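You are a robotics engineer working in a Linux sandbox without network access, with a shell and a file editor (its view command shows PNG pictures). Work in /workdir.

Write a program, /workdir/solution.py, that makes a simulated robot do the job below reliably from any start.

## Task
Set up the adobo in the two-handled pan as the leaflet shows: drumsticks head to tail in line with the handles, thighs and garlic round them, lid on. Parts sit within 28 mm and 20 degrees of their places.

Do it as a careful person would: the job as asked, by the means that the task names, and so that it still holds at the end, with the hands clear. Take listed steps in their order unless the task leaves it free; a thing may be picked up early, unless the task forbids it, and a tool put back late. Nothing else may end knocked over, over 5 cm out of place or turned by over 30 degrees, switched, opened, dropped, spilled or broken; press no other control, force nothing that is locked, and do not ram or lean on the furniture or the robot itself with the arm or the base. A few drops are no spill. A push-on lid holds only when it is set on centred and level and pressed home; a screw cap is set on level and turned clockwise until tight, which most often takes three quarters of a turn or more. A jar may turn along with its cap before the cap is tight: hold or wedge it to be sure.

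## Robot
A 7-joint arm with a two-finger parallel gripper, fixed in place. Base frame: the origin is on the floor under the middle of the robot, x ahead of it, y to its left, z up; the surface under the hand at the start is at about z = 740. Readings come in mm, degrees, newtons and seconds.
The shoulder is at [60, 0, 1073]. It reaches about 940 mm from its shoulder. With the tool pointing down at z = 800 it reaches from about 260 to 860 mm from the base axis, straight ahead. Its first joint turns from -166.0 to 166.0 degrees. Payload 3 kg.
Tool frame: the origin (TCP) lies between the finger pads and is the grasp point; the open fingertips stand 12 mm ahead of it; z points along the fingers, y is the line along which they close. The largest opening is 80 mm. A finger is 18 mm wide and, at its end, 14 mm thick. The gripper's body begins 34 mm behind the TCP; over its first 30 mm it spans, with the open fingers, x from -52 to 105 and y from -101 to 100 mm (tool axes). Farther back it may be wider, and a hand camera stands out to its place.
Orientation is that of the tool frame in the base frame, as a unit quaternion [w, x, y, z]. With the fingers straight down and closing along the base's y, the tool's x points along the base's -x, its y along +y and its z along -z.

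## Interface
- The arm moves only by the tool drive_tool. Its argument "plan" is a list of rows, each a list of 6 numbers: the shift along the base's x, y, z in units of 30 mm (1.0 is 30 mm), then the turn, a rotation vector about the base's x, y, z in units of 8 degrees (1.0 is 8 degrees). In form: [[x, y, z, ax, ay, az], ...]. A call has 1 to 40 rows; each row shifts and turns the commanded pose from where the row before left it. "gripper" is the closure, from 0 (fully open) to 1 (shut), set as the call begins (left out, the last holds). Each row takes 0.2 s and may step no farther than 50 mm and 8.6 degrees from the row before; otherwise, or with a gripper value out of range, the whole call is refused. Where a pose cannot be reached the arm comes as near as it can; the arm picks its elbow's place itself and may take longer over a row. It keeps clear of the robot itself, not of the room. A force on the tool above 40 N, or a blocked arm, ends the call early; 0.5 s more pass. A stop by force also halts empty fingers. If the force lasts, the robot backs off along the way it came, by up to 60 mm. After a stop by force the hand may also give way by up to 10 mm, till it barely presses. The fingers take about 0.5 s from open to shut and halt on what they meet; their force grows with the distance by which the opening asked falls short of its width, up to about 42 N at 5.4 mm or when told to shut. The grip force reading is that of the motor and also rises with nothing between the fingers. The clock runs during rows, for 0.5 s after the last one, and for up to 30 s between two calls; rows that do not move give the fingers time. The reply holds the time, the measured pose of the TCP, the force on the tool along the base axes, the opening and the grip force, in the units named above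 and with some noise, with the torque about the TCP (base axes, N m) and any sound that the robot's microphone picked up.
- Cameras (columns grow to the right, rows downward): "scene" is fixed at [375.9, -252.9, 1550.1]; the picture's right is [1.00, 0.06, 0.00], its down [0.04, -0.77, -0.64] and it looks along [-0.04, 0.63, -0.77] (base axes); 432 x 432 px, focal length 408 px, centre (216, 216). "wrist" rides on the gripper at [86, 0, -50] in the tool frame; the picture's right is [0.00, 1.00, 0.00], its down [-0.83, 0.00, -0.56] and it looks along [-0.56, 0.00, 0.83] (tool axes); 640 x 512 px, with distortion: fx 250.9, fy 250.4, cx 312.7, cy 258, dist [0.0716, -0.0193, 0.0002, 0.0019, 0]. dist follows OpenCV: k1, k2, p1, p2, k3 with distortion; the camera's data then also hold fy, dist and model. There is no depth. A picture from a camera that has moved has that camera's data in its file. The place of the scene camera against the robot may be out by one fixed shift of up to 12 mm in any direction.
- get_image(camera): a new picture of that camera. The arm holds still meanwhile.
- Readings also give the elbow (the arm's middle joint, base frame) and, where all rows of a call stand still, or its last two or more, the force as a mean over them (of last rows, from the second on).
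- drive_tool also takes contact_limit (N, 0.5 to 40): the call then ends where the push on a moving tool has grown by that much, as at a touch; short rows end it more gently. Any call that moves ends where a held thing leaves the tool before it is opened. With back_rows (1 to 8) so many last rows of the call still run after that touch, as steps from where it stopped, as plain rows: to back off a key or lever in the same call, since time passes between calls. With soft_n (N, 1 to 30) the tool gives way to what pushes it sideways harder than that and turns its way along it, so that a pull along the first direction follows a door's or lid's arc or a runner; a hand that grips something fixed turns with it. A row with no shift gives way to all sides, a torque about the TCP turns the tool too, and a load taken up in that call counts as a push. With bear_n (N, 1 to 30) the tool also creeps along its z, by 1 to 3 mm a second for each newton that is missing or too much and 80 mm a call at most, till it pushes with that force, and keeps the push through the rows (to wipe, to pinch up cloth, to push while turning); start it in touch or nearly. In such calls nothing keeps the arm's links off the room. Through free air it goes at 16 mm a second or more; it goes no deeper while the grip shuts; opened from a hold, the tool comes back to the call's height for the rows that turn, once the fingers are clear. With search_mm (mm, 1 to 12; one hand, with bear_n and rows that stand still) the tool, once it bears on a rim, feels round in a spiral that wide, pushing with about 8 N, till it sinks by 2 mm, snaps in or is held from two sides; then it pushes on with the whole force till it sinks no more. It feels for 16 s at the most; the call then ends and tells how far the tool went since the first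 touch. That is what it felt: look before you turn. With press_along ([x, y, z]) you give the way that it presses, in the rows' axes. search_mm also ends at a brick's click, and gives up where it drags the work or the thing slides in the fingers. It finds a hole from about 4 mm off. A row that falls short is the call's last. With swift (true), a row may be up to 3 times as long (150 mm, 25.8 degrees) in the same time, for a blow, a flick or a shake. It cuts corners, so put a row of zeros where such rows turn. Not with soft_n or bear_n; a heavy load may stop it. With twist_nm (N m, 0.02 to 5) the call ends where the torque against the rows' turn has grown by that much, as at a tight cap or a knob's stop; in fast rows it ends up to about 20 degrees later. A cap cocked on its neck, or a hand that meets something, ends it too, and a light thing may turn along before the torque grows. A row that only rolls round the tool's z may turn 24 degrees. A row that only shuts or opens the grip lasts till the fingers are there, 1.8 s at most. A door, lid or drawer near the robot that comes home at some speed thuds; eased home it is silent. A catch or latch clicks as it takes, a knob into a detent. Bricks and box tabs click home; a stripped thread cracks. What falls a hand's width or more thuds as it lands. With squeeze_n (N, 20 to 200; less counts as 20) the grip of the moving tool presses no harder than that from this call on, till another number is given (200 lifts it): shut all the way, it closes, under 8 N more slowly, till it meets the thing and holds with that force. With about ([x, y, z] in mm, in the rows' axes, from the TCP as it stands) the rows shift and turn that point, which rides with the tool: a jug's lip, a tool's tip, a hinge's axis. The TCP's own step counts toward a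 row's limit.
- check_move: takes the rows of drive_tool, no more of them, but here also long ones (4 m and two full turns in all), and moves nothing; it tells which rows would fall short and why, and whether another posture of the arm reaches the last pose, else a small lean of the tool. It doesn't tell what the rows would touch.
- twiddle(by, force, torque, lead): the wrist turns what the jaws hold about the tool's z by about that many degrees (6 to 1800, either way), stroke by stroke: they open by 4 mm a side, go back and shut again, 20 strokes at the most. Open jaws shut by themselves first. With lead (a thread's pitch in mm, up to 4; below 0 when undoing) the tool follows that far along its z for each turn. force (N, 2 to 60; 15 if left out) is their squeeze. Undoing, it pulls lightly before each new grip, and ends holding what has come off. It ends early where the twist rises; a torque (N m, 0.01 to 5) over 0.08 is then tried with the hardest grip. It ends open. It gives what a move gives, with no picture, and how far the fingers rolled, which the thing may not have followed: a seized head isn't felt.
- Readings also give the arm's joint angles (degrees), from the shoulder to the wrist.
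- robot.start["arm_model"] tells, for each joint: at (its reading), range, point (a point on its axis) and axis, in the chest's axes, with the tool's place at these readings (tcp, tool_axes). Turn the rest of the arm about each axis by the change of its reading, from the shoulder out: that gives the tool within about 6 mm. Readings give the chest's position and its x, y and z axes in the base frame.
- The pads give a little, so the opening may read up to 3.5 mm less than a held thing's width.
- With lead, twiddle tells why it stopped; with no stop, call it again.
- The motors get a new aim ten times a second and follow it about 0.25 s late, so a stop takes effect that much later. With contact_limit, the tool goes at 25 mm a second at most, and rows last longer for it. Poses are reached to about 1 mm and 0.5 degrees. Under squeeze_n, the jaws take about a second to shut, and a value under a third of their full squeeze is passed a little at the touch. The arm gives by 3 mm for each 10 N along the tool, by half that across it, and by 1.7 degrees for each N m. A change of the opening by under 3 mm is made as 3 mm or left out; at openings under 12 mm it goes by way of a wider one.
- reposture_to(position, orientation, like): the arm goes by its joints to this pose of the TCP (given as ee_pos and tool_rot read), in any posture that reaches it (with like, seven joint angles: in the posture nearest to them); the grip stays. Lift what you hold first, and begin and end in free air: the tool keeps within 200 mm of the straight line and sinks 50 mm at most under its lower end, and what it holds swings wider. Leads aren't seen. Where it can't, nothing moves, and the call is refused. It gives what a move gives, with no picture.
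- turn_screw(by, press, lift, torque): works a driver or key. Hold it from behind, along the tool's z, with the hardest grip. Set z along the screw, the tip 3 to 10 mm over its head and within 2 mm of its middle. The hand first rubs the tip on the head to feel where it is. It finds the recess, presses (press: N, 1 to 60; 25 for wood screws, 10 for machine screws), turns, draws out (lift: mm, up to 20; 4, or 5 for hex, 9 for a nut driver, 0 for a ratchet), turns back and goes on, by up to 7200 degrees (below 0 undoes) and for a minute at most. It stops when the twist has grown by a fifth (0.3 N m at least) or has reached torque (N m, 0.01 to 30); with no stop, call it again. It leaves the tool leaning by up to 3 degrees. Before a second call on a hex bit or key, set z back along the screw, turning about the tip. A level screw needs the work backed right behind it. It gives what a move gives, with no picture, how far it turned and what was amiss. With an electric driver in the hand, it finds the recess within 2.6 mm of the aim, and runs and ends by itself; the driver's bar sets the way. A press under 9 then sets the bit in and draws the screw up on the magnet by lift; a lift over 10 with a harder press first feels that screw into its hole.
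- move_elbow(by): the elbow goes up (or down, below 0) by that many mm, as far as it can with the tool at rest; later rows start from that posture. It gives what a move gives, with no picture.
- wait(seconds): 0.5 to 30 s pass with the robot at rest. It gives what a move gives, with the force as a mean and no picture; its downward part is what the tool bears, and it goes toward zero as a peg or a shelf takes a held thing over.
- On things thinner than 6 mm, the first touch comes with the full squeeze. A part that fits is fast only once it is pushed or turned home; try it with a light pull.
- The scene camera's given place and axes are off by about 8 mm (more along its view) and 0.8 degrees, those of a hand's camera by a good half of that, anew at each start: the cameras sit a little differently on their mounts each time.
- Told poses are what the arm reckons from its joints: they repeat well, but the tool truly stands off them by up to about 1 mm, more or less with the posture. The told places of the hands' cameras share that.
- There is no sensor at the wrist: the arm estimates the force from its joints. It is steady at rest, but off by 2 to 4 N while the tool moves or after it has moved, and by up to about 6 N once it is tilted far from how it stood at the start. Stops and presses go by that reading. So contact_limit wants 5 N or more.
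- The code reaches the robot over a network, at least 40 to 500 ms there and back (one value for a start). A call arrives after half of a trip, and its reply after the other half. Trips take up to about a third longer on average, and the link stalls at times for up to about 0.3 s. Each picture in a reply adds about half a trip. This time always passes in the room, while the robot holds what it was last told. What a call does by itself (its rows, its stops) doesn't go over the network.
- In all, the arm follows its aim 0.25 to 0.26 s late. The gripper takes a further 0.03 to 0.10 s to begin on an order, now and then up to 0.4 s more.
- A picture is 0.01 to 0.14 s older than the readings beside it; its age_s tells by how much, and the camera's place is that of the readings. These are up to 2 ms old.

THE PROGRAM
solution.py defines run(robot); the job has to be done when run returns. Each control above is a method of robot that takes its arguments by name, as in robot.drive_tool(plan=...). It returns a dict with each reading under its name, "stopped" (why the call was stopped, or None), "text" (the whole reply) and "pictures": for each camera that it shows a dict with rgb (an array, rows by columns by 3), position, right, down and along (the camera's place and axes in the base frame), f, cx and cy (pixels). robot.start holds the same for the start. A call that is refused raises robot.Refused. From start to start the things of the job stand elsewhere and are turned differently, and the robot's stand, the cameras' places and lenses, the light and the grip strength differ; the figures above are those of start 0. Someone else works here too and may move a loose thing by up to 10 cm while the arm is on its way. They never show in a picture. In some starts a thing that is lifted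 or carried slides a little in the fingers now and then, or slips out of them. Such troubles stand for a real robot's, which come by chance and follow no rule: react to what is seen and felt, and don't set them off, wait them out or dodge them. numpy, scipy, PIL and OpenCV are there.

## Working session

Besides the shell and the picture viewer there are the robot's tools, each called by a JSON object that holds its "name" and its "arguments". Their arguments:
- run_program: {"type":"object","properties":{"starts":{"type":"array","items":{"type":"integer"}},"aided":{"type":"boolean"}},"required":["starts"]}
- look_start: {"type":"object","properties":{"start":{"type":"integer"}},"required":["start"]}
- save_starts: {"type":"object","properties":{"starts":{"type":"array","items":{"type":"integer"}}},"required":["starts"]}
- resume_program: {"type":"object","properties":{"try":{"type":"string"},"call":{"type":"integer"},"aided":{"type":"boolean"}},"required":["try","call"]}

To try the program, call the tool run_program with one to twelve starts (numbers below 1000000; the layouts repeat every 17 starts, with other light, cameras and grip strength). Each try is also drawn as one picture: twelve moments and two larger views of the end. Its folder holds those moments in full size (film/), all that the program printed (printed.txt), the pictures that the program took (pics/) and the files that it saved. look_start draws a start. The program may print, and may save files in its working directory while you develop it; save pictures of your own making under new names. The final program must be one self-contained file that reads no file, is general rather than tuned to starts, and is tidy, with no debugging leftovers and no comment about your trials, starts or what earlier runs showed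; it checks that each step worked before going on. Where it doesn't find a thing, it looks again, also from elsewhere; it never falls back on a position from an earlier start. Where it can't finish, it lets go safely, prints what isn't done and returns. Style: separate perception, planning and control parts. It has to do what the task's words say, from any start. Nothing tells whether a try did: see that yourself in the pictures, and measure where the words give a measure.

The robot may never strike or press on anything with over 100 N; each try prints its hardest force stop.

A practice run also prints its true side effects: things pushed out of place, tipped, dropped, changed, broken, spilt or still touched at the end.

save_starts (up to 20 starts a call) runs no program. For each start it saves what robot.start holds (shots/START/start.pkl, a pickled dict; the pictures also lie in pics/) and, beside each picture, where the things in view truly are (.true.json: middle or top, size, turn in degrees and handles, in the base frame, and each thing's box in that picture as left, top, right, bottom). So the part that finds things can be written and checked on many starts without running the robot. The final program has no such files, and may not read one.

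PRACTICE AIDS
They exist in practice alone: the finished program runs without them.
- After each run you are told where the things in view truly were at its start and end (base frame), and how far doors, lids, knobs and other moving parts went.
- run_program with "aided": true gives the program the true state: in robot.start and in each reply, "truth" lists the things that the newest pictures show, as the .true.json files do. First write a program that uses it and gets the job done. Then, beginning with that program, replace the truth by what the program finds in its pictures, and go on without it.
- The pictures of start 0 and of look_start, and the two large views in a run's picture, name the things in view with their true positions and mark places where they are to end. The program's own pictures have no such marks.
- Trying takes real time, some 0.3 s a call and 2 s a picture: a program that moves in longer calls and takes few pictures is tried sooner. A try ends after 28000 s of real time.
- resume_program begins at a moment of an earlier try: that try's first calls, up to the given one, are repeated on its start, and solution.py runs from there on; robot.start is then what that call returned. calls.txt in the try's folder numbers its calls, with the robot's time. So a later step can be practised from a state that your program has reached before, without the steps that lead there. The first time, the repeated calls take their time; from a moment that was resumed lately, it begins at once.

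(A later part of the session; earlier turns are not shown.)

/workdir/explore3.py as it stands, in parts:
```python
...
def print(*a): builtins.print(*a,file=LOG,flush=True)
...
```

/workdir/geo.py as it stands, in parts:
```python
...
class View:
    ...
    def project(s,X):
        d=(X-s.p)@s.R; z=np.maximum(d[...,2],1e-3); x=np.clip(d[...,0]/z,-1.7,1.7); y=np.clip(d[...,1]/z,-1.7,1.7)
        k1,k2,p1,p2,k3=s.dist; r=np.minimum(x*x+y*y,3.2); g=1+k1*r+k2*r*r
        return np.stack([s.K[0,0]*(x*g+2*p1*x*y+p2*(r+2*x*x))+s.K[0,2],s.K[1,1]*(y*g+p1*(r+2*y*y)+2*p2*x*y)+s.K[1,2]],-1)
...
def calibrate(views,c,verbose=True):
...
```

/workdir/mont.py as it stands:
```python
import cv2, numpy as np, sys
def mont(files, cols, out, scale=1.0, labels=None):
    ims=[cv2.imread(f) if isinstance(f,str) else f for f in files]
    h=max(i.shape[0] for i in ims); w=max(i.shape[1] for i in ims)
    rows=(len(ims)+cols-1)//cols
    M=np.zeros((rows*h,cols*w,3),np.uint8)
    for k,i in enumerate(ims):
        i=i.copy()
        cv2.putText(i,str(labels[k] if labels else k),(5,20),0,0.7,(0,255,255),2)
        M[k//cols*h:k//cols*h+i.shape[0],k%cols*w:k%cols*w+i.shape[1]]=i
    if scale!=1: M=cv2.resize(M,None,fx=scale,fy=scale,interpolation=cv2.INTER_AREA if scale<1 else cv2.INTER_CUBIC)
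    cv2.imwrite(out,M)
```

```bash
cd /workdir; for s in 1 2 4 5 6 7 8 9; do echo "== $s"; grep -E "^  go|moved|lifted|over|down" runs/008_start$s/log.txt | grep -v "moved \[0. 0." | python3 -c "
import sys,re
for l in sys.stdin:
    m=re.search(r'tilt (\d+)',l)
    if m and int(m.group(1))<5 or (m and 9<=int(m.group(1))<=13 and re.search(r'\[ *-?\d+\. +-?9\d\.',l)): continue
    print(l.rstrip()[:200].replace('the force on the tool changed by as much as was asked; the commanded pose now lies on the row','CONTACT'))
"; done; grep -A12 "^thigh" runs/008_start9/log.txt | cut -c1-260 | grep -v "  drumstick"
```

```text
== 1
   over [  0.  -1. 818.] -90.0 tilt 5 [794.0, 842.0]
  moved [3. 1. 0.]
   over [ -1.  94. 819.] 2.0 tilt 8 [798.0, 840.0]
   over [  3. -96. 820.] -173.0 tilt 7 [799.0, 841.0]
   down [  2. -95. 793.] -173.0 tilt 8 [772.0, 814.0]
  go [395. 464. 850.] [395.9, 465.0, 858.6] stopped in row 2: CONTACT's line, as far along as the tool got [-1.5, 
== 2
  go [510. 317. 770.] [510.5, 316.1, 772.5] None [-2.2, -1.2, 6.4] [41.6, 31.6, -5.7, 125.4, 7.8, 23.1, 69.5]
  moved [2. 2. 0.]
   over [ -2.  95. 820.] 5.0 tilt 8 [799.0, 841.0]
   down [ -2.  95. 793.] 5.0 tilt 8 [772.0, 814.0]
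   over [  2. -95. 820.] -177.0 tilt 8 [799.0, 841.0]
   down [  1. -95. 793.] -177.0 tilt 8 [771.0, 814.0]
  go [335. 478. 850.] [335.3, 478.8, 857.8] stopped in row 3: CONTACT's line, as far along as the tool got [0.1, 1
== 4
  moved [2. 0. 0.]
   over [  3. -96. 819.] -176.0 tilt 8 [798.0, 840.0]
   down [  3. -94. 793.] -176.0 tilt 8 [772.0, 813.0]
  go [275. 429. 850.] [275.1, 429.7, 857.8] stopped in row 2: CONTACT's line, as far along as the tool got [0.8, 1
== 5
  moved [3. 0. 0.]
   over [ -0.  95. 819.] 4.0 tilt 7 [799.0, 839.0]
   down [ -1.  96. 792.] 4.0 tilt 7 [772.0, 813.0]
  moved [0. 1. 0.]
  go [320. 527. 850.] [320.6, 527.3, 858.3] stopped in row 2: CONTACT's line, as far along as the tool got [-0.4, 
== 6
  go [286. 431. 960.] [286.9, 432.7, 961.0] None [0.2, 2.1, 1.0] [36.0, 10.2, 27.2, 121.3, -4.5, 69.8, 3.4]
  go [482. 286. 770.] [482.9, 286.4, 771.9] None [-1.9, 2.0, 3.3] [35.5, 27.6, -1.2, 133.4, 1.0, 18.9, 80.4]
  moved [2. 1. 0.]
  go [545. 312. 830.] [546.3, 312.2, 829.2] None [1.7, 2.6, 1.7] [-4.8, 33.8, 37.2, 119.2, -33.8, 37.9, -169.5]
  go [545. 312. 860.] [543.9, 310.9, 857.8] None [-0.1, 2.3, -0.1] [-8.1, 30.3, 40.9, 120.6, -31.1, 39.7, -171.8]
   over [  1.  95. 819.] 2.0 tilt 7 [798.0, 839.0]
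   down [ -1.  96. 792.] 2.0 tilt 7 [771.0, 812.0]
   over [-103.    0.  820.] -164.0 tilt 5 [798.0, 843.0]
   down [-103.    1.  776.] -164.0 tilt 5 [754.0, 799.0]
  go [286. 431. 850.] [285.8, 431.7, 858.7] stopped in row 3: CONTACT's line, as far along as the tool got [-0.4, 
== 7
  moved [3. 2. 0.]
   over [ -2.  95. 820.] 3.0 tilt 8 [799.0, 841.0]
   down [ -1.  94. 792.] 3.0 tilt 8 [771.0, 813.0]
  go [709. 356. 860.] [708.8, 355.0, 857.9] None [1.4, -1.5, -0.6] [42.5, 50.4, -19.0, 76.5, 17.4, 56.2, -29.8]
   over [  3. -95. 818.] -178.0 tilt 8 [797.0, 839.0]
   down [  2. -95. 790.] -178.0 tilt 8 [769.0, 811.0]
  go [389. 526. 850.] [389.5, 526.3, 857.9] stopped in row 2: CONTACT's line, as far along as the tool got [0.0, 1
== 8
   lifted [  1.  -0. 854.] 0.0 tilt 5 [833.0, 876.0]
  go [375. 436. 769.] [374.5, 436.4, 769.0] stopped in row 3: CONTACT's line, as far along as the tool got [0.7, -
   down [ -0.  -1. 763.] -90.0 tilt 5 [742.0, 785.0]
   lifted [  0.   0. 851.] 0.0 tilt 5 [828.0, 873.0]
   over [ 57.   0. 816.] 90.0 tilt 5 [794.0, 837.0]
   down [ 57.   0. 772.] 91.0 tilt 5 [751.0, 794.0]
  moved [1. 1. 0.]
   over [ -1.  93. 819.] 2.0 tilt 7 [798.0, 839.0]
   down [ -1.  95. 792.] 2.0 tilt 8 [772.0, 813.0]
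  go [304. 346. 825.] [303.2, 345.9, 825.2] stopped in row 3: the held thing left the tool; the commanded pose is now the measured one [1.4, 1.1, -1.2] [80.1, 13.1, -24.0, 144.9, 13.2, 33.6, -92.0]
  go [360. 421. 850.] [360.0, 421.2, 858.0] stopped in row 2: CONTACT's line, as far along as the tool got [-0.3, 
== 9
   down [ -1.  -1. 763.] -91.0 tilt 6 [741.0, 785.0]
  go [480. 373. 770.] [481.0, 372.8, 776.3] stopped in row 2: CONTACT's line, as far along as the tool got [-0.1, 
  moved [3. 1. 0.]
  go [541. 402. 860.] [540.4, 402.5, 859.5] stopped in row 6: the held thing left the tool; the commanded pose is now the measured one [-0.2, 0.8, -1.0] [30.5, 30.1, 10.0, 110.0, -8.2, 40.6, -181.5]
  go [603. 339. 766.] [603.1, 339.5, 785.0] stopped in row 1: CONTACT's line, as far along as the tool got [-0.5, 
  go [603. 339. 860.] [602.6, 339.6, 856.2] None [-0.9, -0.1, -1.2] [54.3, 34.8, -24.0, 106.0, 19.2, 43.7, -27.0]
  moved [0. 1. 0.]
  go [315. 547. 850.] [315.3, 547.5, 858.6] stopped in row 2: CONTACT's line, as far along as the tool got [-1.3, 
thigh
  moved [3. 1. 0.]
  grip 0 48.1 25.3 [-0.5, -0.8, 2.5] [541.2, 402.4, 767.4] None
  go [541. 402. 860.] [540.4, 402.5, 859.5] stopped in row 6: the held thing left the tool; the commanded pose is now the measured one [-0.2, 0.8, -1.0] [30.5, 30.1, 10.0, 110.0, -8.2, 40.6, -181.5]
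   lifted [ 16. -17. 761.] 14.0 tilt 0 [744.0, 778.0]
   over [271. 105. 761.] 110.0 tilt 0 [744.0, 778.0]
   down [271. 105. 761.] 110.0 tilt 0 [744.0, 778.0]
  grip 6.0 6.0 0.0 [0.3, -0.3, 0.4] [375.9, 616.7, 798.0] None
  pan moved [0. 0.]
thigh
  moved [0. 0. 0.]
  go [603. 339. 766.] [603.1, 339.5, 785.0] stopped in row 1: the force on the tool changed by as much as was asked; the commanded pose now lies on the row's line, as far along as the tool got [-0.5, -0.3, 0.9] [52.0, 42.7, -20.9, 104.4, 24.2, 37.3, -30.4]
  grip 0 0.0 4.8 [-1.5, -1.8, 6.5] [602.8, 339.4, 788.9] None
  go [603. 339. 860.] [602.6, 339.6, 856.2] None [-0.9, -0.1, -1.2] [54.3, 34.8, -24.0, 106.0, 19.2, 43.7, -27.0]
   lifted [  1.   8. 761.] 1.0 tilt 0 [744.0, 778.0]
   over [272. 104. 761.] 110.0 tilt 0 [744.0, 778.0]
   down [272. 104. 761.] 110.0 tilt 0 [744.0, 778.0]
  grip 6.0 6.0 0.1 [-0.4, -0.7, 0.9] [253.3, 475.9, 798.1] None
  pan moved [0. 0.]
```

```bash
cd /workdir
python3 - <<'E'
from mont import *
import pickle
ims=[]
for s in (1,2,4,5,6,7,8,9):
    V=pickle.load(open(f'runs/008_start{s}/views.pkl','rb'))
    ims.append([v for v in V if v['tag']=='tray'][2]['pic']['rgb'][:380,100:560,::-1])
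    ims.append([v for v in V if v['tag']=='pan2'][0]['pic']['rgb'][:380,90:550,::-1])
mont(ims,4,'tmp/a.png',0.9)
E
```

```text
(no output)
```

View /workdir/tmp/a.png

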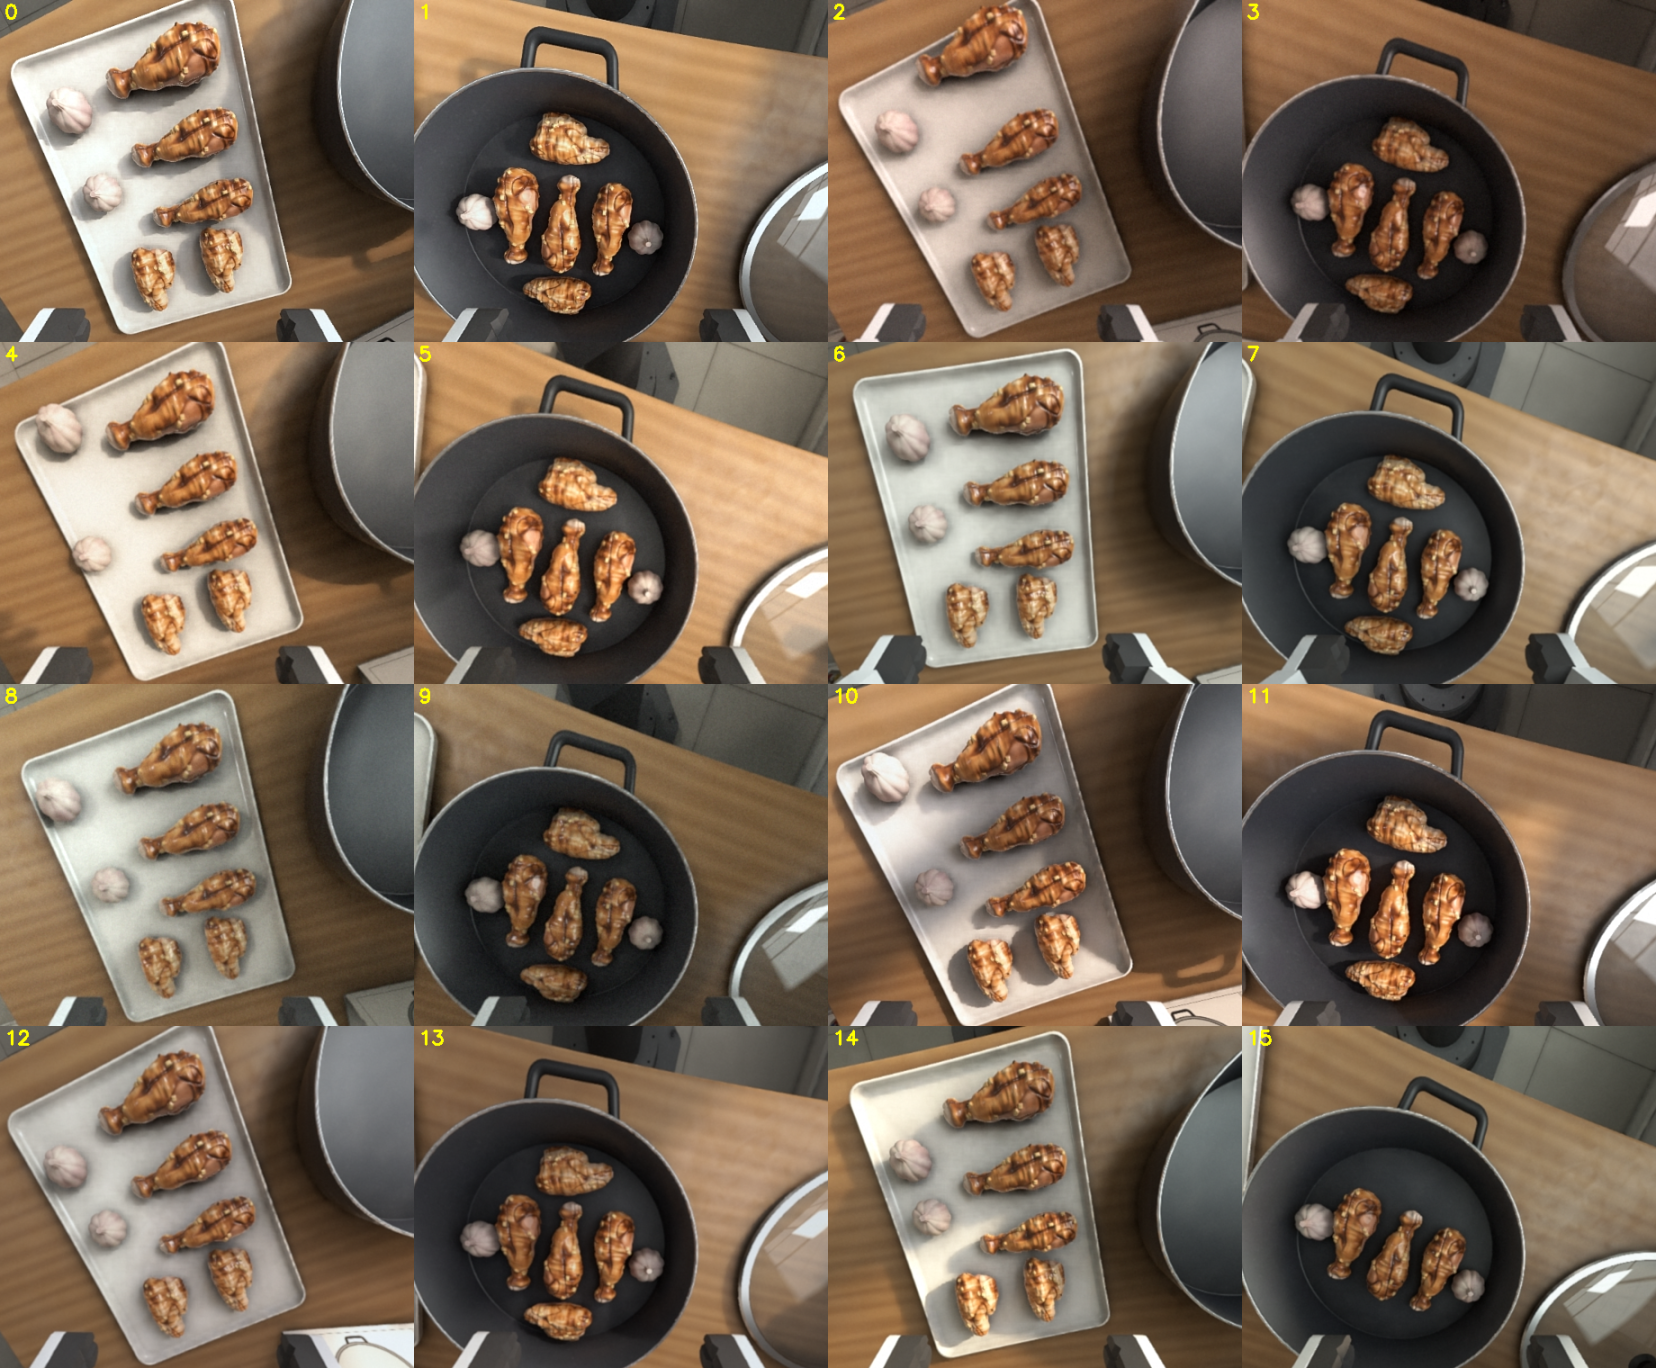

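```bash
cd /workdir; cat > st.py <<'E'
from geo import *
from mont import mont
import time
def stereo(a,b,c,half=200,z0=744):
    e=(b.p-a.p)*[1,1,0]; B=np.linalg.norm(e); e/=B; n=np.array([-e[1],e[0],0])
    g=np.arange(-half,half,1.); pad=64
    gx=np.arange(-half-pad,half+16,1.)
    X=np.array([c[0],c[1],z0])+gx[None,:,None]*e+g[:,None,None]*n
    ims=[]
    for v in (a,b):
        m=v.project(X).astype(np.float32); im=cv2.remap(v.rgb,m[...,0],m[...,1],cv2.INTER_CUBIC)
        L=np.log(cv2.GaussianBlur(im.astype(np.float32),(0,0),0.7)+12)
        ims.append(np.uint8(np.clip((L-2.4)*80,0,255)))
    s=cv2.StereoSGBM_create(-8,48,5,P1=200,P2=1600,disp12MaxDiff=1,preFilterCap=15,uniquenessRatio=8,speckleWindowSize=60,speckleRange=1,mode=cv2.STEREO_SGBM_MODE_HH)
    d=s.compute(ims[0],ims[1])/16.
    H=a.p[2]-z0; h=H*d/(B+d); h[d<-8]=np.nan
    return h[:,pad:-16],ims[0][:,pad:-16]
if __name__=='__main__':
  out=[]
  for s in (1,2,6,7,8,9):
    V=pickle.load(open(f'runs/008_start{s}/views.pkl','rb'))
    T=[v for v in V if v['tag']=='tray']
    c=np.mean([t['centre'] for t in T[2]['truth'] if 'chicken' in t['name'] or 'garlic' in t['name']],0)
    x=calibrate([View(v['pic']) for v in V if v['tag'] in('tray','pantop')],c); np.save(f'tmp/fix{s}.npy',x)
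    a,b=View(T[2]['pic'],x),View(T[3]['pic'],x)
    t=time.time(); h,im=stereo(a,b,c); print(time.time()-t)
    col=cv2.applyColorMap(np.uint8(np.clip((np.nan_to_num(h)+10)*4,0,255)),cv2.COLORMAP_JET); col[np.isnan(h)]=0
    out+=[col]
  mont(out,3,'tmp/a.png')
E
python3 st.py
```

```text
1120 [ 4.46 -0.01  6.34 -0.1  -0.28 -0.12] med 0.2 sd [0.26 0.43 0.58 0.07 0.05 0.03] [745. 766. 773. 777. 781.]
0.11733794212341309
903 [ 4.71 -0.26 -3.69 -0.1  -0.55  0.07] med 0.25 sd [0.3  0.56 0.89 0.09 0.05 0.03] [755. 769. 774. 778. 783.]
0.11892509460449219
812 [-0.5  -4.52 -2.28  0.04  0.05  0.08] med 0.38 sd [0.33 0.57 0.98 0.1  0.06 0.04] [749. 764. 773. 777. 782.]
0.08740806579589844
1236 [ 3.29 -1.16  5.37 -0.15 -0.4   0.19] med 0.28 sd [0.22 0.36 0.63 0.06 0.04 0.02] [750. 768. 774. 778. 782.]
0.13465452194213867
938 [ 1.54 -0.4   0.58  0.19  0.08 -0.5 ] med 0.21 sd [0.3  0.5  0.73 0.09 0.06 0.04] [755. 769. 774. 777. 781.]
0.11780190467834473
1173 [ 0.63 -1.38 -6.07  0.31  0.42 -0.06] med 0.22 sd [0.21 0.34 0.56 0.06 0.04 0.02] [752. 768. 774. 779. 782.]
0.07386136054992676
```

View /workdir/tmp/a.png

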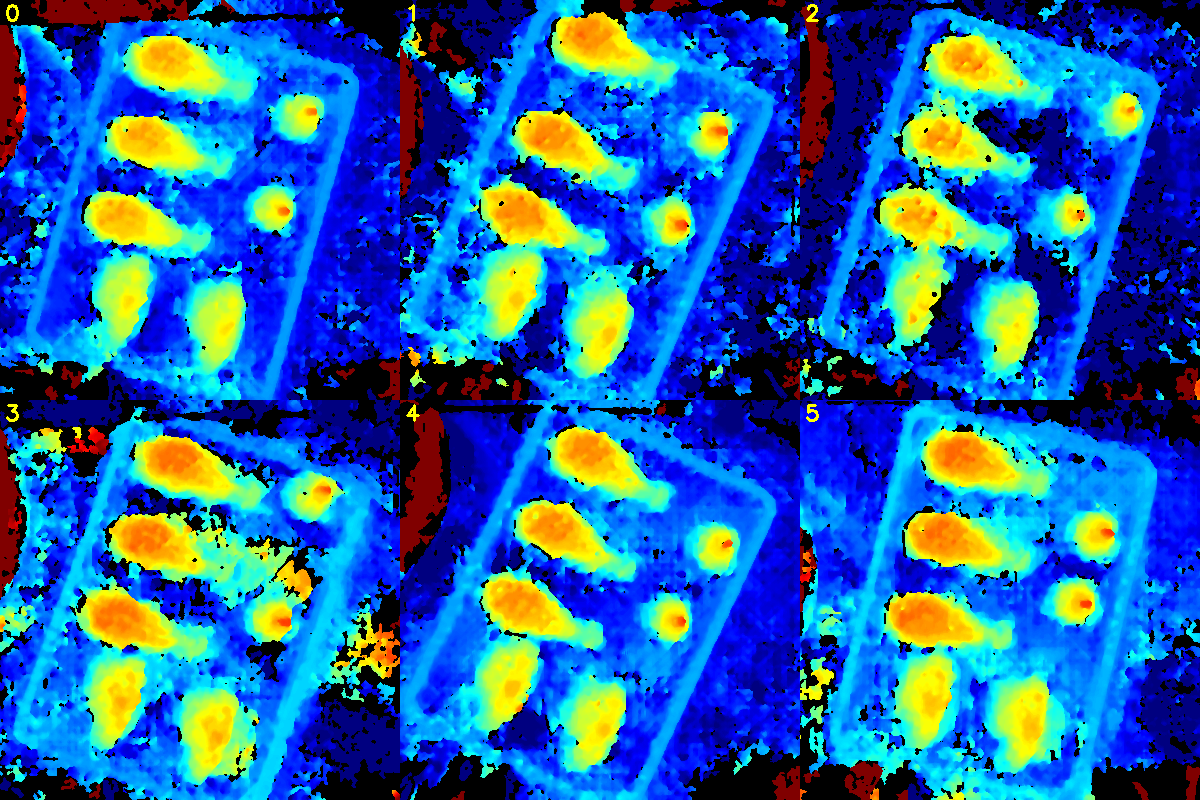

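```bash
cd /workdir
mkdir -p src; cat > src/10_base.py <<'E'
"""Lay out the adobo in the two-handled pan as the leaflet shows, then put the lid on.

Parts of this file: known shapes, geometry, perception, planning, control and the job itself.
Lengths are in mm, angles in degrees and forces in N, all in the robot's base frame unless noted.
"""
from dataclasses import dataclass, field, replace
from itertools import combinations, permutations, product

import cv2
import numpy as np
from scipy import ndimage
from scipy.optimize import least_squares
from scipy.spatial import cKDTree
from scipy.spatial.transform import Rotation

# ======================================================================================
# Known shapes and places
# ======================================================================================

TABLE_Z = 740.0
FLOOR_Z = TABLE_Z + 4.0             # the inside of the tray and of the pan
RIM_Z = TABLE_Z + 71.0
PAN_FLOOR_RADIUS = 127.0
PAN_INNER_RADIUS = 143.0            # at the rim
PAN_OUTER_RADIUS = 147.0

SHOULDER = np.array([60.0, 0.0, 0.0])
CAMERA_IN_TOOL = np.array([86.0, 0.0, -50.0])
FULL_OPENING = 80.0
E
cat > src/20_geom.py <<'E'


# ======================================================================================
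# Geometry
# ======================================================================================

UP = np.array([0.0, 0.0, 1.0])
FINGERS_DOWN = np.diag([-1.0, 1.0, -1.0])


def turn(axis, degrees):
    """Rotation matrix about the x, y or z axis."""
    return Rotation.from_euler(axis, degrees, degrees=True).as_matrix()


def from_rotvec(degrees):
    return Rotation.from_rotvec(degrees, degrees=True).as_matrix()


def to_rotvec(matrix):
    return Rotation.from_matrix(matrix).as_rotvec(degrees=True)


def wrap(degrees):
    return (degrees + 180.0) % 360.0 - 180.0


def heading(degrees):
    return np.array([np.cos(np.radians(degrees)), np.sin(np.radians(degrees)), 0.0])


def yaw_of(vector):
    return float(np.degrees(np.arctan2(vector[1], vector[0])))


def at_height(point, z):
    return np.array([point[0], point[1], z], float)


def level_distance(a, b):
    return float(np.hypot(a[0] - b[0], a[1] - b[1]))


def azimuth(point):
    """Direction of a point as seen from the arm's first joint."""
    return yaw_of(at_height(point, 0.0) - SHOULDER)


def hand_axes(yaw, pitch=0.0, roll=0.0):
    """Tool axes. At zero the fingers point down and the camera looks along +x; a positive pitch
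    points the fingers away from the camera, and roll leans the hand along its closing line."""
    return turn("z", yaw) @ turn("y", -pitch) @ turn("x", roll) @ FINGERS_DOWN


@dataclass
class Pose:
    p: np.ndarray
    R: np.ndarray

    def __matmul__(self, other):
        return Pose(self.p + self.R @ other.p, self.R @ other.R)

    def inverse(self):
        return Pose(-self.R.T @ self.p, self.R.T)

    def apply(self, points):
        return np.asarray(points, float) @ self.R.T + self.p

    def shifted(self, by):
        return Pose(self.p + by, self.R)

    def raised_to(self, z):
        return Pose(at_height(self.p, z), self.R)


def hand_angles(pose):
    """Yaw, pitch and roll of a tool pose, with the yaw unwound to where the wrist can be."""
    yaw, pitch, roll = Rotation.from_matrix(pose.R @ FINGERS_DOWN).as_euler("ZYX", degrees=True)
    middle = azimuth(pose.p) + 45.0
    return np.array([middle + wrap(yaw - middle), -pitch, roll])


class Grid:
    """A square raster on a level plane."""

    def __init__(self, centre, half, cell):
        self.cell = cell
        self.origin = np.array(centre[:2], float) - half
        self.size = int(2 * half / cell) + 1
        steps = np.arange(self.size) * cell
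        self.x, self.y = np.meshgrid(self.origin[0] + steps, self.origin[1] + steps)

    def points(self, z):
        return np.stack(np.broadcast_arrays(self.x, self.y, z), -1)

    def index(self, points):
        """Row and column of the cells under the points, and whether they lie on the raster."""
        cells = np.rint((points[..., :2] - self.origin) / self.cell).astype(int)
        inside = ((cells >= 0) & (cells < self.size)).all(-1)
        cells = cells.clip(0, self.size - 1)
        return cells[..., 1], cells[..., 0], inside

    def lookup(self, layer, points, outside):
        row, column, inside = self.index(points)
        return np.where(inside, layer[row, column], outside)

    def top_of(self, points):
        """The highest of the points over each cell, -inf where there is none."""
        row, column, inside = self.index(points)
        top = np.full(self.x.shape, -np.inf)
        np.maximum.at(top, (row[inside], column[inside]), points[inside][:, 2])
        return top

    def distance_to(self, point):
        return np.hypot(self.x - point[0], self.y - point[1])


def disc(radius):
    """Round footprint for filters; the radius is in cells."""
    steps = np.arange(-int(radius), int(radius) + 1)
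    return (np.hypot(*np.meshgrid(steps, steps)) <= radius + 1e-6).astype(np.uint8)
E
cat > src/30_view.py <<'E'


# ======================================================================================
# Perception: pictures, camera calibration and height maps
# ======================================================================================

class View:
    """A wrist picture with its camera. `mount` corrects the camera's told place and axes."""

    def __init__(self, picture, tool, opening, mount):
        self.rgb = np.ascontiguousarray(picture["rgb"])
        self.tool, self.opening = tool, opening
        axes = np.column_stack([picture["right"], picture["down"], picture["along"]])
        self.told = Pose(np.array(picture["position"], float), Rotation.from_matrix(axes).as_matrix())
        self.K = np.array([[picture["f"], 0.0, picture["cx"]],
                           [0.0, picture.get("fy", picture["f"]), picture["cy"]], [0.0, 0.0, 1.0]])
        self.dist = np.array(picture.get("dist", np.zeros(5)), float)
        self.camera = self.corrected(mount)
        self.free = self._not_hidden_by_hand()

    def corrected(self, mount):
        return self.told @ Pose(mount[:3], from_rotvec(mount[3:]))

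    def project(self, points):
        local = (points - self.camera.p) @ self.camera.R
        depth = np.maximum(local[..., 2], 1e-3)
        x, y = (local[..., 0] / depth).clip(-3, 3), (local[..., 1] / depth).clip(-3, 3)
        k1, k2, p1, p2, k3 = self.dist
        r2 = np.minimum(x * x + y * y, 3.0)
        gain = 1 + r2 * (k1 + r2 * (k2 + r2 * k3))
        u = x * gain + 2 * p1 * x * y + p2 * (r2 + 2 * x * x)
        v = y * gain + 2 * p2 * x * y + p1 * (r2 + 2 * y * y)
        return np.stack([self.K[0, 0] * u + self.K[0, 2], self.K[1, 1] * v + self.K[1, 2]], -1)

    def sample(self, points, image=None):
        """The picture's values at a 2-D array of points, and which of them the camera sees."""
        pixels = self.project(points).astype(np.float32)
        values = cv2.remap(self.rgb if image is None else image, pixels, None, cv2.INTER_LINEAR,
                           borderMode=cv2.BORDER_REPLICATE)
        return values, cv2.remap(self.free, pixels, None, cv2.INTER_NEAREST) > 0

    def _not_hidden_by_hand(self):
        free = np.ones(self.rgb.shape[:2], np.uint8)
        free[-36:] = 0
        for side in (-1, 1):
            corners = [(x, side * (self.opening / 2 + y), z) for x in (-13, 13)
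                       for y, z in ((-4, 13), (18, 13), (30, -22), (-4, -34), (30, -34))]
            outline = cv2.convexHull(self.project(self.tool.apply(corners)).astype(np.int32))
            cv2.fillConvexPoly(free, outline, 0)
        return free


def _features(view, grid):
    """Keypoints of the view laid flat on the table: level places, sight lines and descriptors."""
    flat, seen = view.sample(grid.points(FLOOR_Z + 15))
    mask = cv2.erode(seen.astype(np.uint8), disc(8))
    sift = cv2.SIFT_create(1500, contrastThreshold=0.02)
    keypoints, descriptors = sift.detectAndCompute(cv2.cvtColor(flat, cv2.COLOR_RGB2GRAY), mask)
    if len(keypoints) < 2:
        return None
    places = (np.array([k.pt for k in keypoints]) - 0.25) * grid.cell + grid.origin
    rays = np.column_stack([places, np.full(len(places), FLOOR_Z + 15)]) - view.camera.p
    return places, rays @ view.camera.R / np.linalg.norm(rays, axis=1)[:, None], descriptors


def calibrate_mount(views, centre):
    """How the wrist camera sits on its mount (shift and turn), from points seen in several views.
    Gives None if the views do not agree on enough points."""
    grid = Grid(centre, 400.0, 1.0)
    features = [_features(view, grid) for view in views]
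    matches = []
    for i, j in combinations(range(len(views)), 2):
        if features[i] is None or features[j] is None:
            continue
        if np.linalg.norm(views[i].told.p - views[j].told.p) < 40:
            continue
        (places_i, rays_i, marks_i), (places_j, rays_j, marks_j) = features[i], features[j]
        for best, second in cv2.BFMatcher().knnMatch(marks_i, marks_j, 2):
            a, b = best.queryIdx, best.trainIdx
            if best.distance < 0.75 * second.distance and level_distance(places_i[a], places_j[b]) < 60:
                matches.append((i, j, rays_i[a], rays_j[b]))
    if len(matches) < 100:
        return None
    first, second, rays_first, rays_second = (np.array(column) for column in zip(*matches))

    def misses(mount):
        cameras = [view.corrected(mount) for view in views]
        places, axes = np.array([c.p for c in cameras]), np.array([c.R for c in cameras])
        normal = np.cross(np.einsum("nij,nj->ni", axes[first], rays_first),
                          np.einsum("nij,nj->ni", axes[second], rays_second))
        return ((places[second] - places[first]) * normal).sum(1) / np.linalg.norm(normal, axis=1)

    mount = np.zeros(6)
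    for scale in (5.0, 1.0):
        mount = least_squares(lambda m: np.r_[misses(m) / 0.7, m[:3] / 4.0, m[3:] / 0.5], mount,
                              loss="cauchy", f_scale=scale, bounds=([-15] * 3 + [-2] * 3, [15] * 3 + [2] * 3)).x
    return mount if np.median(np.abs(misses(mount))) < 1.0 else None


def _stereo_points(left, right, centre, half):
    """Points on the surfaces that two views both show, within `half` of the centre."""
    along = right.camera.p - left.camera.p
    baseline = np.linalg.norm(along)
    along = along / baseline
    across = np.cross(UP, along)
    across /= np.linalg.norm(across)
    normal = np.cross(along, across)
    middle = at_height(centre, FLOOR_Z)
    distance = (left.camera.p - middle) @ normal
    lowest, levels = -8, 64
    plane = (middle + np.arange(-half - levels, half + 16.0)[None, :, None] * along
             + np.arange(-half, half + 0.0)[:, None, None] * across)
    images, seen = [], []
    for view in (left, right):
        shade = np.log(cv2.GaussianBlur(view.rgb.astype(np.float32), (0, 0), 0.7) + 12)
        flat, visible = view.sample(plane, shade)
        images.append(((flat - 2.4) * 80).clip(0, 255).astype(np.uint8))
        seen.append(visible)
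    matcher = cv2.StereoSGBM_create(lowest, levels, 5, P1=200, P2=1600, disp12MaxDiff=1, preFilterCap=15,
                                    uniquenessRatio=8, speckleWindowSize=60, speckleRange=1,
                                    mode=cv2.STEREO_SGBM_MODE_HH)
    shift = matcher.compute(*images) / 16.0
    row, column = np.nonzero((shift >= lowest) & seen[0])
    shift = shift[row, column]
    both = seen[1][row, (column - shift).astype(int).clip(0, plane.shape[1] - 1)]
    share = (baseline / (baseline + shift[both]))[:, None]
    return left.camera.p + (plane[row[both], column[both]] - left.camera.p) * share if distance > 0 else np.zeros((0, 3))


class Scan:
    """Heights and colours of a patch of the table, from views taken side by side."""

    def __init__(self, views, centre, half=220.0):
        self.views = views
        self.grid = grid = Grid(centre, half, 1.5)
        layers = np.array([grid.top_of(_stereo_points(a, b, centre, half + 30))
                           for a, b in permutations(views, 2)])
        layers[np.isinf(layers)] = np.nan
        agree = np.abs(layers[:, None] - layers[None]) < 2.5
        best = np.take_along_axis(agree, agree.sum(1).argmax(0)[None, None], 0)[0]
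        self.votes = best.sum(0)
        self.known = self.votes >= 3
        height = np.where(best, layers, 0.0).sum(0) / np.maximum(self.votes, 1)
        nearest = ndimage.distance_transform_edt(~self.known, return_distances=False, return_indices=True)
        self.height = height[tuple(nearest)]
        colours, seen = zip(*(view.sample(grid.points(self.height)) for view in views))
        seen = np.array(seen)
        self.in_view = seen.sum(0) >= 2
        self.colour = (np.array(colours) * seen[..., None]).sum(0) / np.maximum(seen.sum(0), 1)[..., None]
E
cat > src/60_arm.py <<'E'


# ======================================================================================
# Control
# ======================================================================================

class Arm:
    """Moves the hand and takes pictures with it."""

    def __init__(self, robot):
        self.robot = robot
        self.reading = robot.start
        self.mount = np.zeros(6)

    @property
    def pose(self):
        w, x, y, z = self.reading["tool_rot"]
        return Pose(np.array(self.reading["ee_pos"], float), Rotation.from_quat([x, y, z, w]).as_matrix())

    @property
    def opening(self):
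        return float(self.reading["grip_width"])

    def _drive(self, rows, **options):
        """Runs the rows; gives the reason if they were cut short."""
        for first in range(0, len(rows), 40):
            self.reading = self.robot.drive_tool(plan=rows[first:first + 40], **options)
            if self.reading["stopped"]:
                return self.reading["stopped"]
        return None

    def _rows_to(self, goal, stride):
        """Rows that swing round the shoulder to the goal, starting and ending gently."""
        start = self.pose
        ends = [np.r_[level_distance(pose.p, SHOULDER), azimuth(pose.p), pose.p[2], hand_angles(pose)]
                for pose in (start, goal)]
        change = ends[1] - ends[0]
        way = np.linalg.norm([change[0], np.radians(change[1]) * max(ends[0][0], ends[1][0]), change[2]])
        count = int(max(way / stride, np.abs(change[3:]).sum() / 7.5)) + 1
        weights = np.ones(count) if count < 3 else np.r_[0.5, np.ones(count - 1), 0.5]
        rows, last = [], start
        for share in np.cumsum(weights) / weights.sum():
            radius, bearing, z, *angles = ends[0] + share * change
            pose = Pose(SHOULDER + radius * heading(bearing) + z * UP, hand_axes(*angles))
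            rows.append([*((pose.p - last.p) / 30.0), *(to_rotvec(pose.R @ last.R.T) / 8.0)])
            last = pose
        return [[float(value) for value in row] for row in rows]

    def move(self, goal, stride=35.0, **options):
        """Goes to the pose; gives the reason if it was stopped on the way."""
        return self._drive(self._rows_to(goal, stride) + [[0.0] * 6], **options)

    def set_opening(self, opening, **options):
        return self._drive([[0.0] * 6] * 3, gripper=float(np.clip(1 - opening / FULL_OPENING, 0, 1)), **options)

    def picture(self):
        picture = self.robot.get_image(camera="wrist")["pictures"]["wrist"]
        return View(picture, self.pose, self.opening, self.mount)
E
cat > src/50_viewplan.py <<'E'


def viewpoint(target, height, yaw_offset=0.0, offset=(0.0, 0.0)):
    """Tool pose that shows the target in the part of the picture that the fingers leave free.
    The camera stands `height` over the pan's floor, `offset` ahead of and beside its usual place."""
    bearing, reach = azimuth(target), level_distance(target, SHOULDER)
    stand = float(np.clip(reach, 340.0, 560.0))
    lean = from_rotvec(-np.degrees(np.arctan2(reach - stand, height)) * heading(bearing + 90))
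    axes = lean @ hand_axes(bearing + yaw_offset, -20.0)
    camera = SHOULDER + (stand + offset[0]) * heading(bearing) + offset[1] * heading(bearing + 90)
    return Pose(at_height(camera, FLOOR_Z + height) - axes @ CAMERA_IN_TOOL, axes)


SCAN_OFFSETS = ((-45.0, 0.0), (22.0, -40.0), (22.0, 40.0))
E
cat > dev_collect.py <<'E'


import pickle, builtins
LOG=open('log.txt','w')
def print(*a): builtins.print(*a,file=LOG,flush=True)
class Rec:
    def __init__(s,r): s.r=r; s.start=r.start; s.truth=None; s.pic=None
    def drive_tool(s,**k): return s.r.drive_tool(**k)
    def get_image(s,**k):
        o=s.r.get_image(**k); s.truth=o.get('truth'); s.pic=o['pictures']['wrist']; return o
def run(robot):
    rec=Rec(robot); arm=Arm(rec); data=[]
    rng=np.random.default_rng(int(abs(robot.start['pictures']['scene']['position'][0])*10))
    def snap(tag):
        v=arm.picture(); data.append(dict(tag=tag,pic=rec.pic,tool=(v.tool.p,v.tool.R),w=v.opening,truth=rec.truth)); return v
    def scan(c,tag):
        T={}
        for o in SCAN_OFFSETS:
            arm.move(viewpoint(c,270,0,o),gripper=0.0); snap(tag); data[-1]['centre']=np.array(c,float)
        return rec.truth
    try:
        T=robot.start['truth']; get=lambda T,n:[t for t in T if n in t['name']]
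        pc=np.array(get(T,'handled')[0]['centre']); food=np.mean([t['centre'] for t in get(T,'chicken')+get(T,'garlic')],0)
        arm.move(arm.pose.raised_to(1060))
        arm.move(viewpoint(pc,360)); snap('cal')
        arm.move(viewpoint(food,300,85,(-60,60))); snap('cal')
        arm.move(viewpoint(food,300,-60,(0,-70))); snap('cal')
        T=scan(food,'scan')
        items=get(T,'chicken')+get(T,'garlic')
        items.sort(key=lambda t:('drum' in t['name'])+rng.random()*.9)
        for k,t in enumerate(items):
            c=np.array(t['centre']); yaw=t['yaw'] if 'garlic' not in t['name'] else azimuth(c)
            yaw=min([yaw,yaw+180],key=lambda y:abs(wrap(y-azimuth(c)-30)))
            gx={'k':-20,'h':-12,'d':0}[t['name'][-1]]
            g=Pose(at_height(c+gx*heading(t['yaw']),{'k':766,'h':762,'d':764}[t['name'][-1]]),hand_axes(yaw))
            arm.move(g.raised_to(900),gripper=1-66/80); arm.move(g.raised_to(830)); snap('hover'); arm.move(g.raised_to(800)); arm.move(g,contact_limit=8); arm.set_opening(0,squeeze_n=40)
            print(t['name'],arm.opening,arm.reading['grasp_force']); snap('grip')
            print(arm.move(g.raised_to(870),20))
            mode=rng.choice(['pan','pan','pan','table','tray'])
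            u=(food-pc)*[1,1,0]; u/=np.linalg.norm(u)
            tp={'pan':pc+heading(rng.uniform(0,360))*rng.uniform(0,95),'table':food+u*rng.uniform(165,185)+np.cross(UP,u)*rng.uniform(-30,120),'tray':c}[mode]
            R=hand_axes(azimuth(tp)+rng.uniform(-60,110),rng.uniform(-15,15)*(rng.random()<.5),rng.choice([0,0,0,35,-35]))
            print(arm.move(Pose(at_height(tp,870),R),25)); snap('held')
            arm.set_opening(80)
            arm.move(arm.pose.raised_to(930))
            T=scan({'pan':pc,'table':food+u*100,'tray':food}[mode],'scan')
            print(mode,[(x['name'][-5:],x['tilt'],x['foot_top_z'][0]) for x in get(T,'chicken')+get(T,'garlic')])
            for j in range(k+1,len(items)):
                m=[x for x in get(T,items[j]['name']) if level_distance(x['centre'],items[j]['centre'])<25]
                if m: items[j]=m[0]
    finally:
        pickle.dump(data,open('data.pkl','wb'))
E
cat src/10_base.py src/20_geom.py src/30_view.py src/50_viewplan.py src/60_arm.py dev_collect.py > solution.py
```

```text
(no output)
```

{"name": "run_program", "arguments": {"starts": [3,10,12,13,14,15], "aided": true}}

```text
start 3: the program ran to its end; ended at 198 s after 139 calls; force stops 0; side effects: adobo garlic0 on the floor; picture: runs/009_start3/film.png
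truly, at the start (base frame, mm): two handled pan middle [294.0, 413.0, 775.0], turned -45.0 degrees; seasoned chicken drumstick middle [384.0, 152.0, 763.0], turned -45.0 degrees; seasoned chicken drumstick middle [437.0, 204.0, 763.0], turned -45.0 degrees; seasoned chicken drumstick middle [489.0, 256.0, 763.0], turned -45.0 degrees; seasoned chicken thigh middle [534.0, 315.0, 761.0], turned 45.0 degrees; whole garlic head middle [457.0, 74.0, 764.0], turned -10.0 degrees; seasoned chicken thigh middle [598.0, 251.0, 761.0], turned 45.0 degrees; whole garlic head middle [534.0, 115.0, 765.0], turned 1.0 degrees; knobbed pan lid middle [5.0, 679.0, 771.0], turned -84.0 degrees; white enamel tray middle [495.0, 212.0, 747.0], turned -45.0 degrees
truly, at the end (base frame, mm): two handled pan middle [294.0, 413.0, 775.0], turned -45.0 degrees; seasoned chicken drumstick middle [355.0, 340.0, 759.0], turned -133.0 degrees; seasoned chicken drumstick middle [466.0, 136.0, 759.0], turned -120.0 degrees; seasoned chicken drumstick middle [202.0, 413.0, 759.0], turned -95.0 degrees; seasoned chicken thigh middle [316.0, 401.0, 761.0], turned 157.0 degrees; seasoned chicken thigh middle [377.0, 438.0, 761.0], turned 109.0 degrees; whole garlic head middle [269.0, 333.0, 767.0], turned 63.0 degrees; knobbed pan lid middle [5.0, 679.0, 771.0], turned -84.0 degrees; adobo leaflet middle [539.0, 684.0, 873.0], turned -50.0 degrees; white enamel tray middle [495.0, 213.0, 747.0], turned -45.0 degrees

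start 10: the program ran to its end; ended at 235 s after 139 calls; force stops 0; side effects: none; picture: runs/009_start10/film.png
truly, at the start (base frame, mm): two handled pan middle [348.0, 600.0, 775.0], turned -46.0 degrees; seasoned chicken drumstick middle [446.0, 307.0, 763.0], turned -50.0 degrees; seasoned chicken drumstick middle [502.0, 354.0, 763.0], turned -50.0 degrees; seasoned chicken drumstick middle [559.0, 402.0, 763.0], turned -50.0 degrees; seasoned chicken thigh middle [609.0, 456.0, 761.0], turned 40.0 degrees; whole garlic head middle [523.0, 199.0, 764.0], turned 37.0 degrees; seasoned chicken thigh middle [667.0, 387.0, 761.0], turned 40.0 degrees; whole garlic head middle [592.0, 289.0, 764.0], turned -50.0 degrees; knobbed pan lid middle [82.0, 822.0, 771.0], turned -37.0 degrees; white enamel tray middle [561.0, 357.0, 747.0], turned -50.0 degrees
truly, at the end (base frame, mm): two handled pan middle [348.0, 600.0, 775.0], turned -46.0 degrees; seasoned chicken drumstick middle [257.0, 640.0, 759.0], turned -107.0 degrees; seasoned chicken drumstick middle [511.0, 326.0, 763.0], turned -109.0 degrees; seasoned chicken drumstick middle [348.0, 576.0, 764.0], turned -143.0 degrees; seasoned chicken thigh middle [264.0, 540.0, 761.0], turned 136.0 degrees; whole garlic head middle [410.0, 584.0, 764.0], turned 44.0 degrees; seasoned chicken thigh middle [359.0, 647.0, 761.0], turned 24.0 degrees; whole garlic head middle [533.0, 257.0, 762.0], turned -115.0 degrees; knobbed pan lid middle [82.0, 822.0, 771.0], turned -37.0 degrees; adobo leaflet middle [595.0, 806.0, 873.0], turned -42.0 degrees; white enamel tray middle [561.0, 357.0, 747.0], turned -50.0 degrees

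start 12: the program ran to its end; ended at 243 s after 139 calls; force stops 0; side effects: none; picture: runs/009_start12/film.png
truly, at the start (base frame, mm): two handled pan middle [325.0, 410.0, 775.0], turned -40.0 degrees; seasoned chicken drumstick middle [421.0, 133.0, 763.0], turned -45.0 degrees; seasoned chicken drumstick middle [481.0, 189.0, 763.0], turned 131.0 degrees; seasoned chicken drumstick middle [526.0, 237.0, 763.0], turned -45.0 degrees; seasoned chicken thigh middle [572.0, 295.0, 761.0], turned 45.0 degrees; whole garlic head middle [490.0, 27.0, 764.0], turned 32.0 degrees; seasoned chicken thigh middle [635.0, 231.0, 761.0], turned 45.0 degrees; whole garlic head middle [569.0, 127.0, 764.0], turned -45.0 degrees; knobbed pan lid middle [33.0, 673.0, 771.0], turned -73.0 degrees; white enamel tray middle [532.0, 193.0, 747.0], turned -45.0 degrees; adobo leaflet middle [617.0, 597.0, 873.0], turned -36.0 degrees
truly, at the end (base frame, mm): two handled pan middle [325.0, 410.0, 775.0], turned -40.0 degrees; seasoned chicken drumstick middle [432.0, 117.0, 763.0], turned -55.0 degrees; seasoned chicken drumstick middle [391.0, 461.0, 759.0], turned 148.0 degrees; seasoned chicken drumstick middle [254.0, 324.0, 764.0], turned -45.0 degrees; seasoned chicken thigh middle [574.0, 303.0, 761.0], turned 76.0 degrees; whole garlic head middle [404.0, 347.0, 764.0], turned 122.0 degrees; seasoned chicken thigh middle [286.0, 383.0, 761.0], turned 97.0 degrees; whole garlic head middle [335.0, 428.0, 764.0], turned -35.0 degrees; knobbed pan lid middle [33.0, 673.0, 771.0], turned -73.0 degrees; adobo leaflet middle [617.0, 597.0, 873.0], turned -36.0 degrees; white enamel tray middle [532.0, 193.0, 747.0], turned -45.0 degrees

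start 13: the program ran to its end; ended at 213 s after 139 calls; force stops 0; side effects: adobo leg0 broken; adobo leg1 broken; adobo thigh0 broken; picture: runs/009_start13/film.png
truly, at the start (base frame, mm): two handled pan middle [608.0, 100.0, 775.0], turned -93.0 degrees; seasoned chicken drumstick middle [488.0, -193.0, 763.0], turned -89.0 degrees; seasoned chicken drumstick middle [562.0, -192.0, 763.0], turned -89.0 degrees; seasoned chicken drumstick middle [636.0, -190.0, 763.0], turned -89.0 degrees; seasoned chicken thigh middle [709.0, -179.0, 761.0], turned 1.0 degrees; whole garlic head middle [502.0, -301.0, 764.0], turned -89.0 degrees; seasoned chicken thigh middle [711.0, -268.0, 761.0], turned 1.0 degrees; whole garlic head middle [612.0, -295.0, 764.0], turned 85.0 degrees; knobbed pan lid middle [580.0, 499.0, 771.0], turned -117.0 degrees; white enamel tray middle [610.0, -226.0, 747.0], turned -89.0 degrees
truly, at the end (base frame, mm): two handled pan middle [608.0, 100.0, 775.0], turned -93.0 degrees; seasoned chicken drumstick middle [591.0, 114.0, 763.0], turned -98.0 degrees; seasoned chicken drumstick middle [678.0, -441.0, 759.0], turned -107.0 degrees; seasoned chicken drumstick middle [639.0, -197.0, 763.0], turned -85.0 degrees; seasoned chicken thigh middle [706.0, -199.0, 761.0], turned -57.0 degrees; whole garlic head middle [495.0, -307.0, 764.0], turned -21.0 degrees; seasoned chicken thigh middle [712.0, -261.0, 761.0], turned 1.0 degrees; whole garlic head middle [541.0, 44.0, 764.0], turned 115.0 degrees; knobbed pan lid middle [580.0, 499.0, 771.0], turned -117.0 degrees; adobo leaflet middle [950.0, 124.0, 873.0], turned -91.0 degrees; white enamel tray middle [610.0, -226.0, 747.0], turned -89.0 degrees

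start 14: the program ran to its end; ended at 199 s after 139 calls; force stops 1, the hardest at 40 N; side effects: adobo leg0 broken; adobo leg1 broken; adobo leg2 broken; adobo thigh0 broken; adobo thigh1 broken; picture: runs/009_start14/film.png
truly, at the start (base frame, mm): two handled pan middle [404.0, 473.0, 775.0], turned -42.0 degrees; seasoned chicken drumstick middle [482.0, 189.0, 763.0], turned -46.0 degrees; seasoned chicken drumstick middle [535.0, 240.0, 763.0], turned -46.0 degrees; seasoned chicken drumstick middle [588.0, 292.0, 763.0], turned -46.0 degrees; seasoned chicken thigh middle [634.0, 350.0, 761.0], turned 44.0 degrees; whole garlic head middle [582.0, 101.0, 764.0], turned -142.0 degrees; seasoned chicken thigh middle [697.0, 286.0, 761.0], turned 44.0 degrees; whole garlic head middle [623.0, 155.0, 764.0], turned -158.0 degrees; knobbed pan lid middle [174.0, 739.0, 771.0], turned -135.0 degrees
truly, at the end (base frame, mm): two handled pan middle [404.0, 473.0, 775.0], turned -42.0 degrees; seasoned chicken drumstick middle [490.0, 542.0, 762.0], turned -49.0 degrees; seasoned chicken drumstick middle [386.0, 442.0, 763.0], turned -35.0 degrees; seasoned chicken drumstick middle [443.0, 470.0, 762.0], turned -45.0 degrees; seasoned chicken thigh middle [417.0, 560.0, 757.0], turned 41.0 degrees; whole garlic head middle [485.0, 489.0, 764.0], turned -125.0 degrees; seasoned chicken thigh middle [498.0, 411.0, 768.0], turned 41.0 degrees; whole garlic head middle [624.0, 155.0, 764.0], turned -157.0 degrees; knobbed pan lid middle [174.0, 739.0, 771.0], turned -135.0 degrees; adobo leaflet middle [592.0, 728.0, 873.0], turned -43.0 degrees; white enamel tray middle [595.0, 248.0, 747.0], turned -45.0 degrees

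start 15: the program ran to its end; ended at 202 s after 139 calls; force stops 0; side effects: none; picture: runs/009_start15/film.png
truly, at the start (base frame, mm): two handled pan middle [300.0, 546.0, 775.0], turned -43.0 degrees; seasoned chicken drumstick middle [418.0, 240.0, 763.0], turned -42.0 degrees; seasoned chicken drumstick middle [468.0, 294.0, 763.0], turned -42.0 degrees; seasoned chicken drumstick middle [518.0, 349.0, 763.0], turned -42.0 degrees; seasoned chicken thigh middle [560.0, 409.0, 761.0], turned 48.0 degrees; whole garlic head middle [539.0, 213.0, 764.0], turned 46.0 degrees; seasoned chicken thigh middle [627.0, 348.0, 761.0], turned 48.0 degrees; whole garlic head middle [586.0, 259.0, 764.0], turned 24.0 degrees; knobbed pan lid middle [13.0, 809.0, 771.0], turned -8.0 degrees
truly, at the end (base frame, mm): two handled pan middle [300.0, 546.0, 775.0], turned -43.0 degrees; seasoned chicken drumstick middle [404.0, 236.0, 767.0], turned -179.0 degrees; seasoned chicken drumstick middle [715.0, 203.0, 759.0], turned -63.0 degrees; seasoned chicken drumstick middle [520.0, 337.0, 763.0], turned -82.0 degrees; whole garlic head middle [395.0, 533.0, 764.0], turned 94.0 degrees; seasoned chicken thigh middle [326.0, 541.0, 761.0], turned 30.0 degrees; white enamel tray middle [532.0, 310.0, 747.0], turned -43.0 degrees
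```

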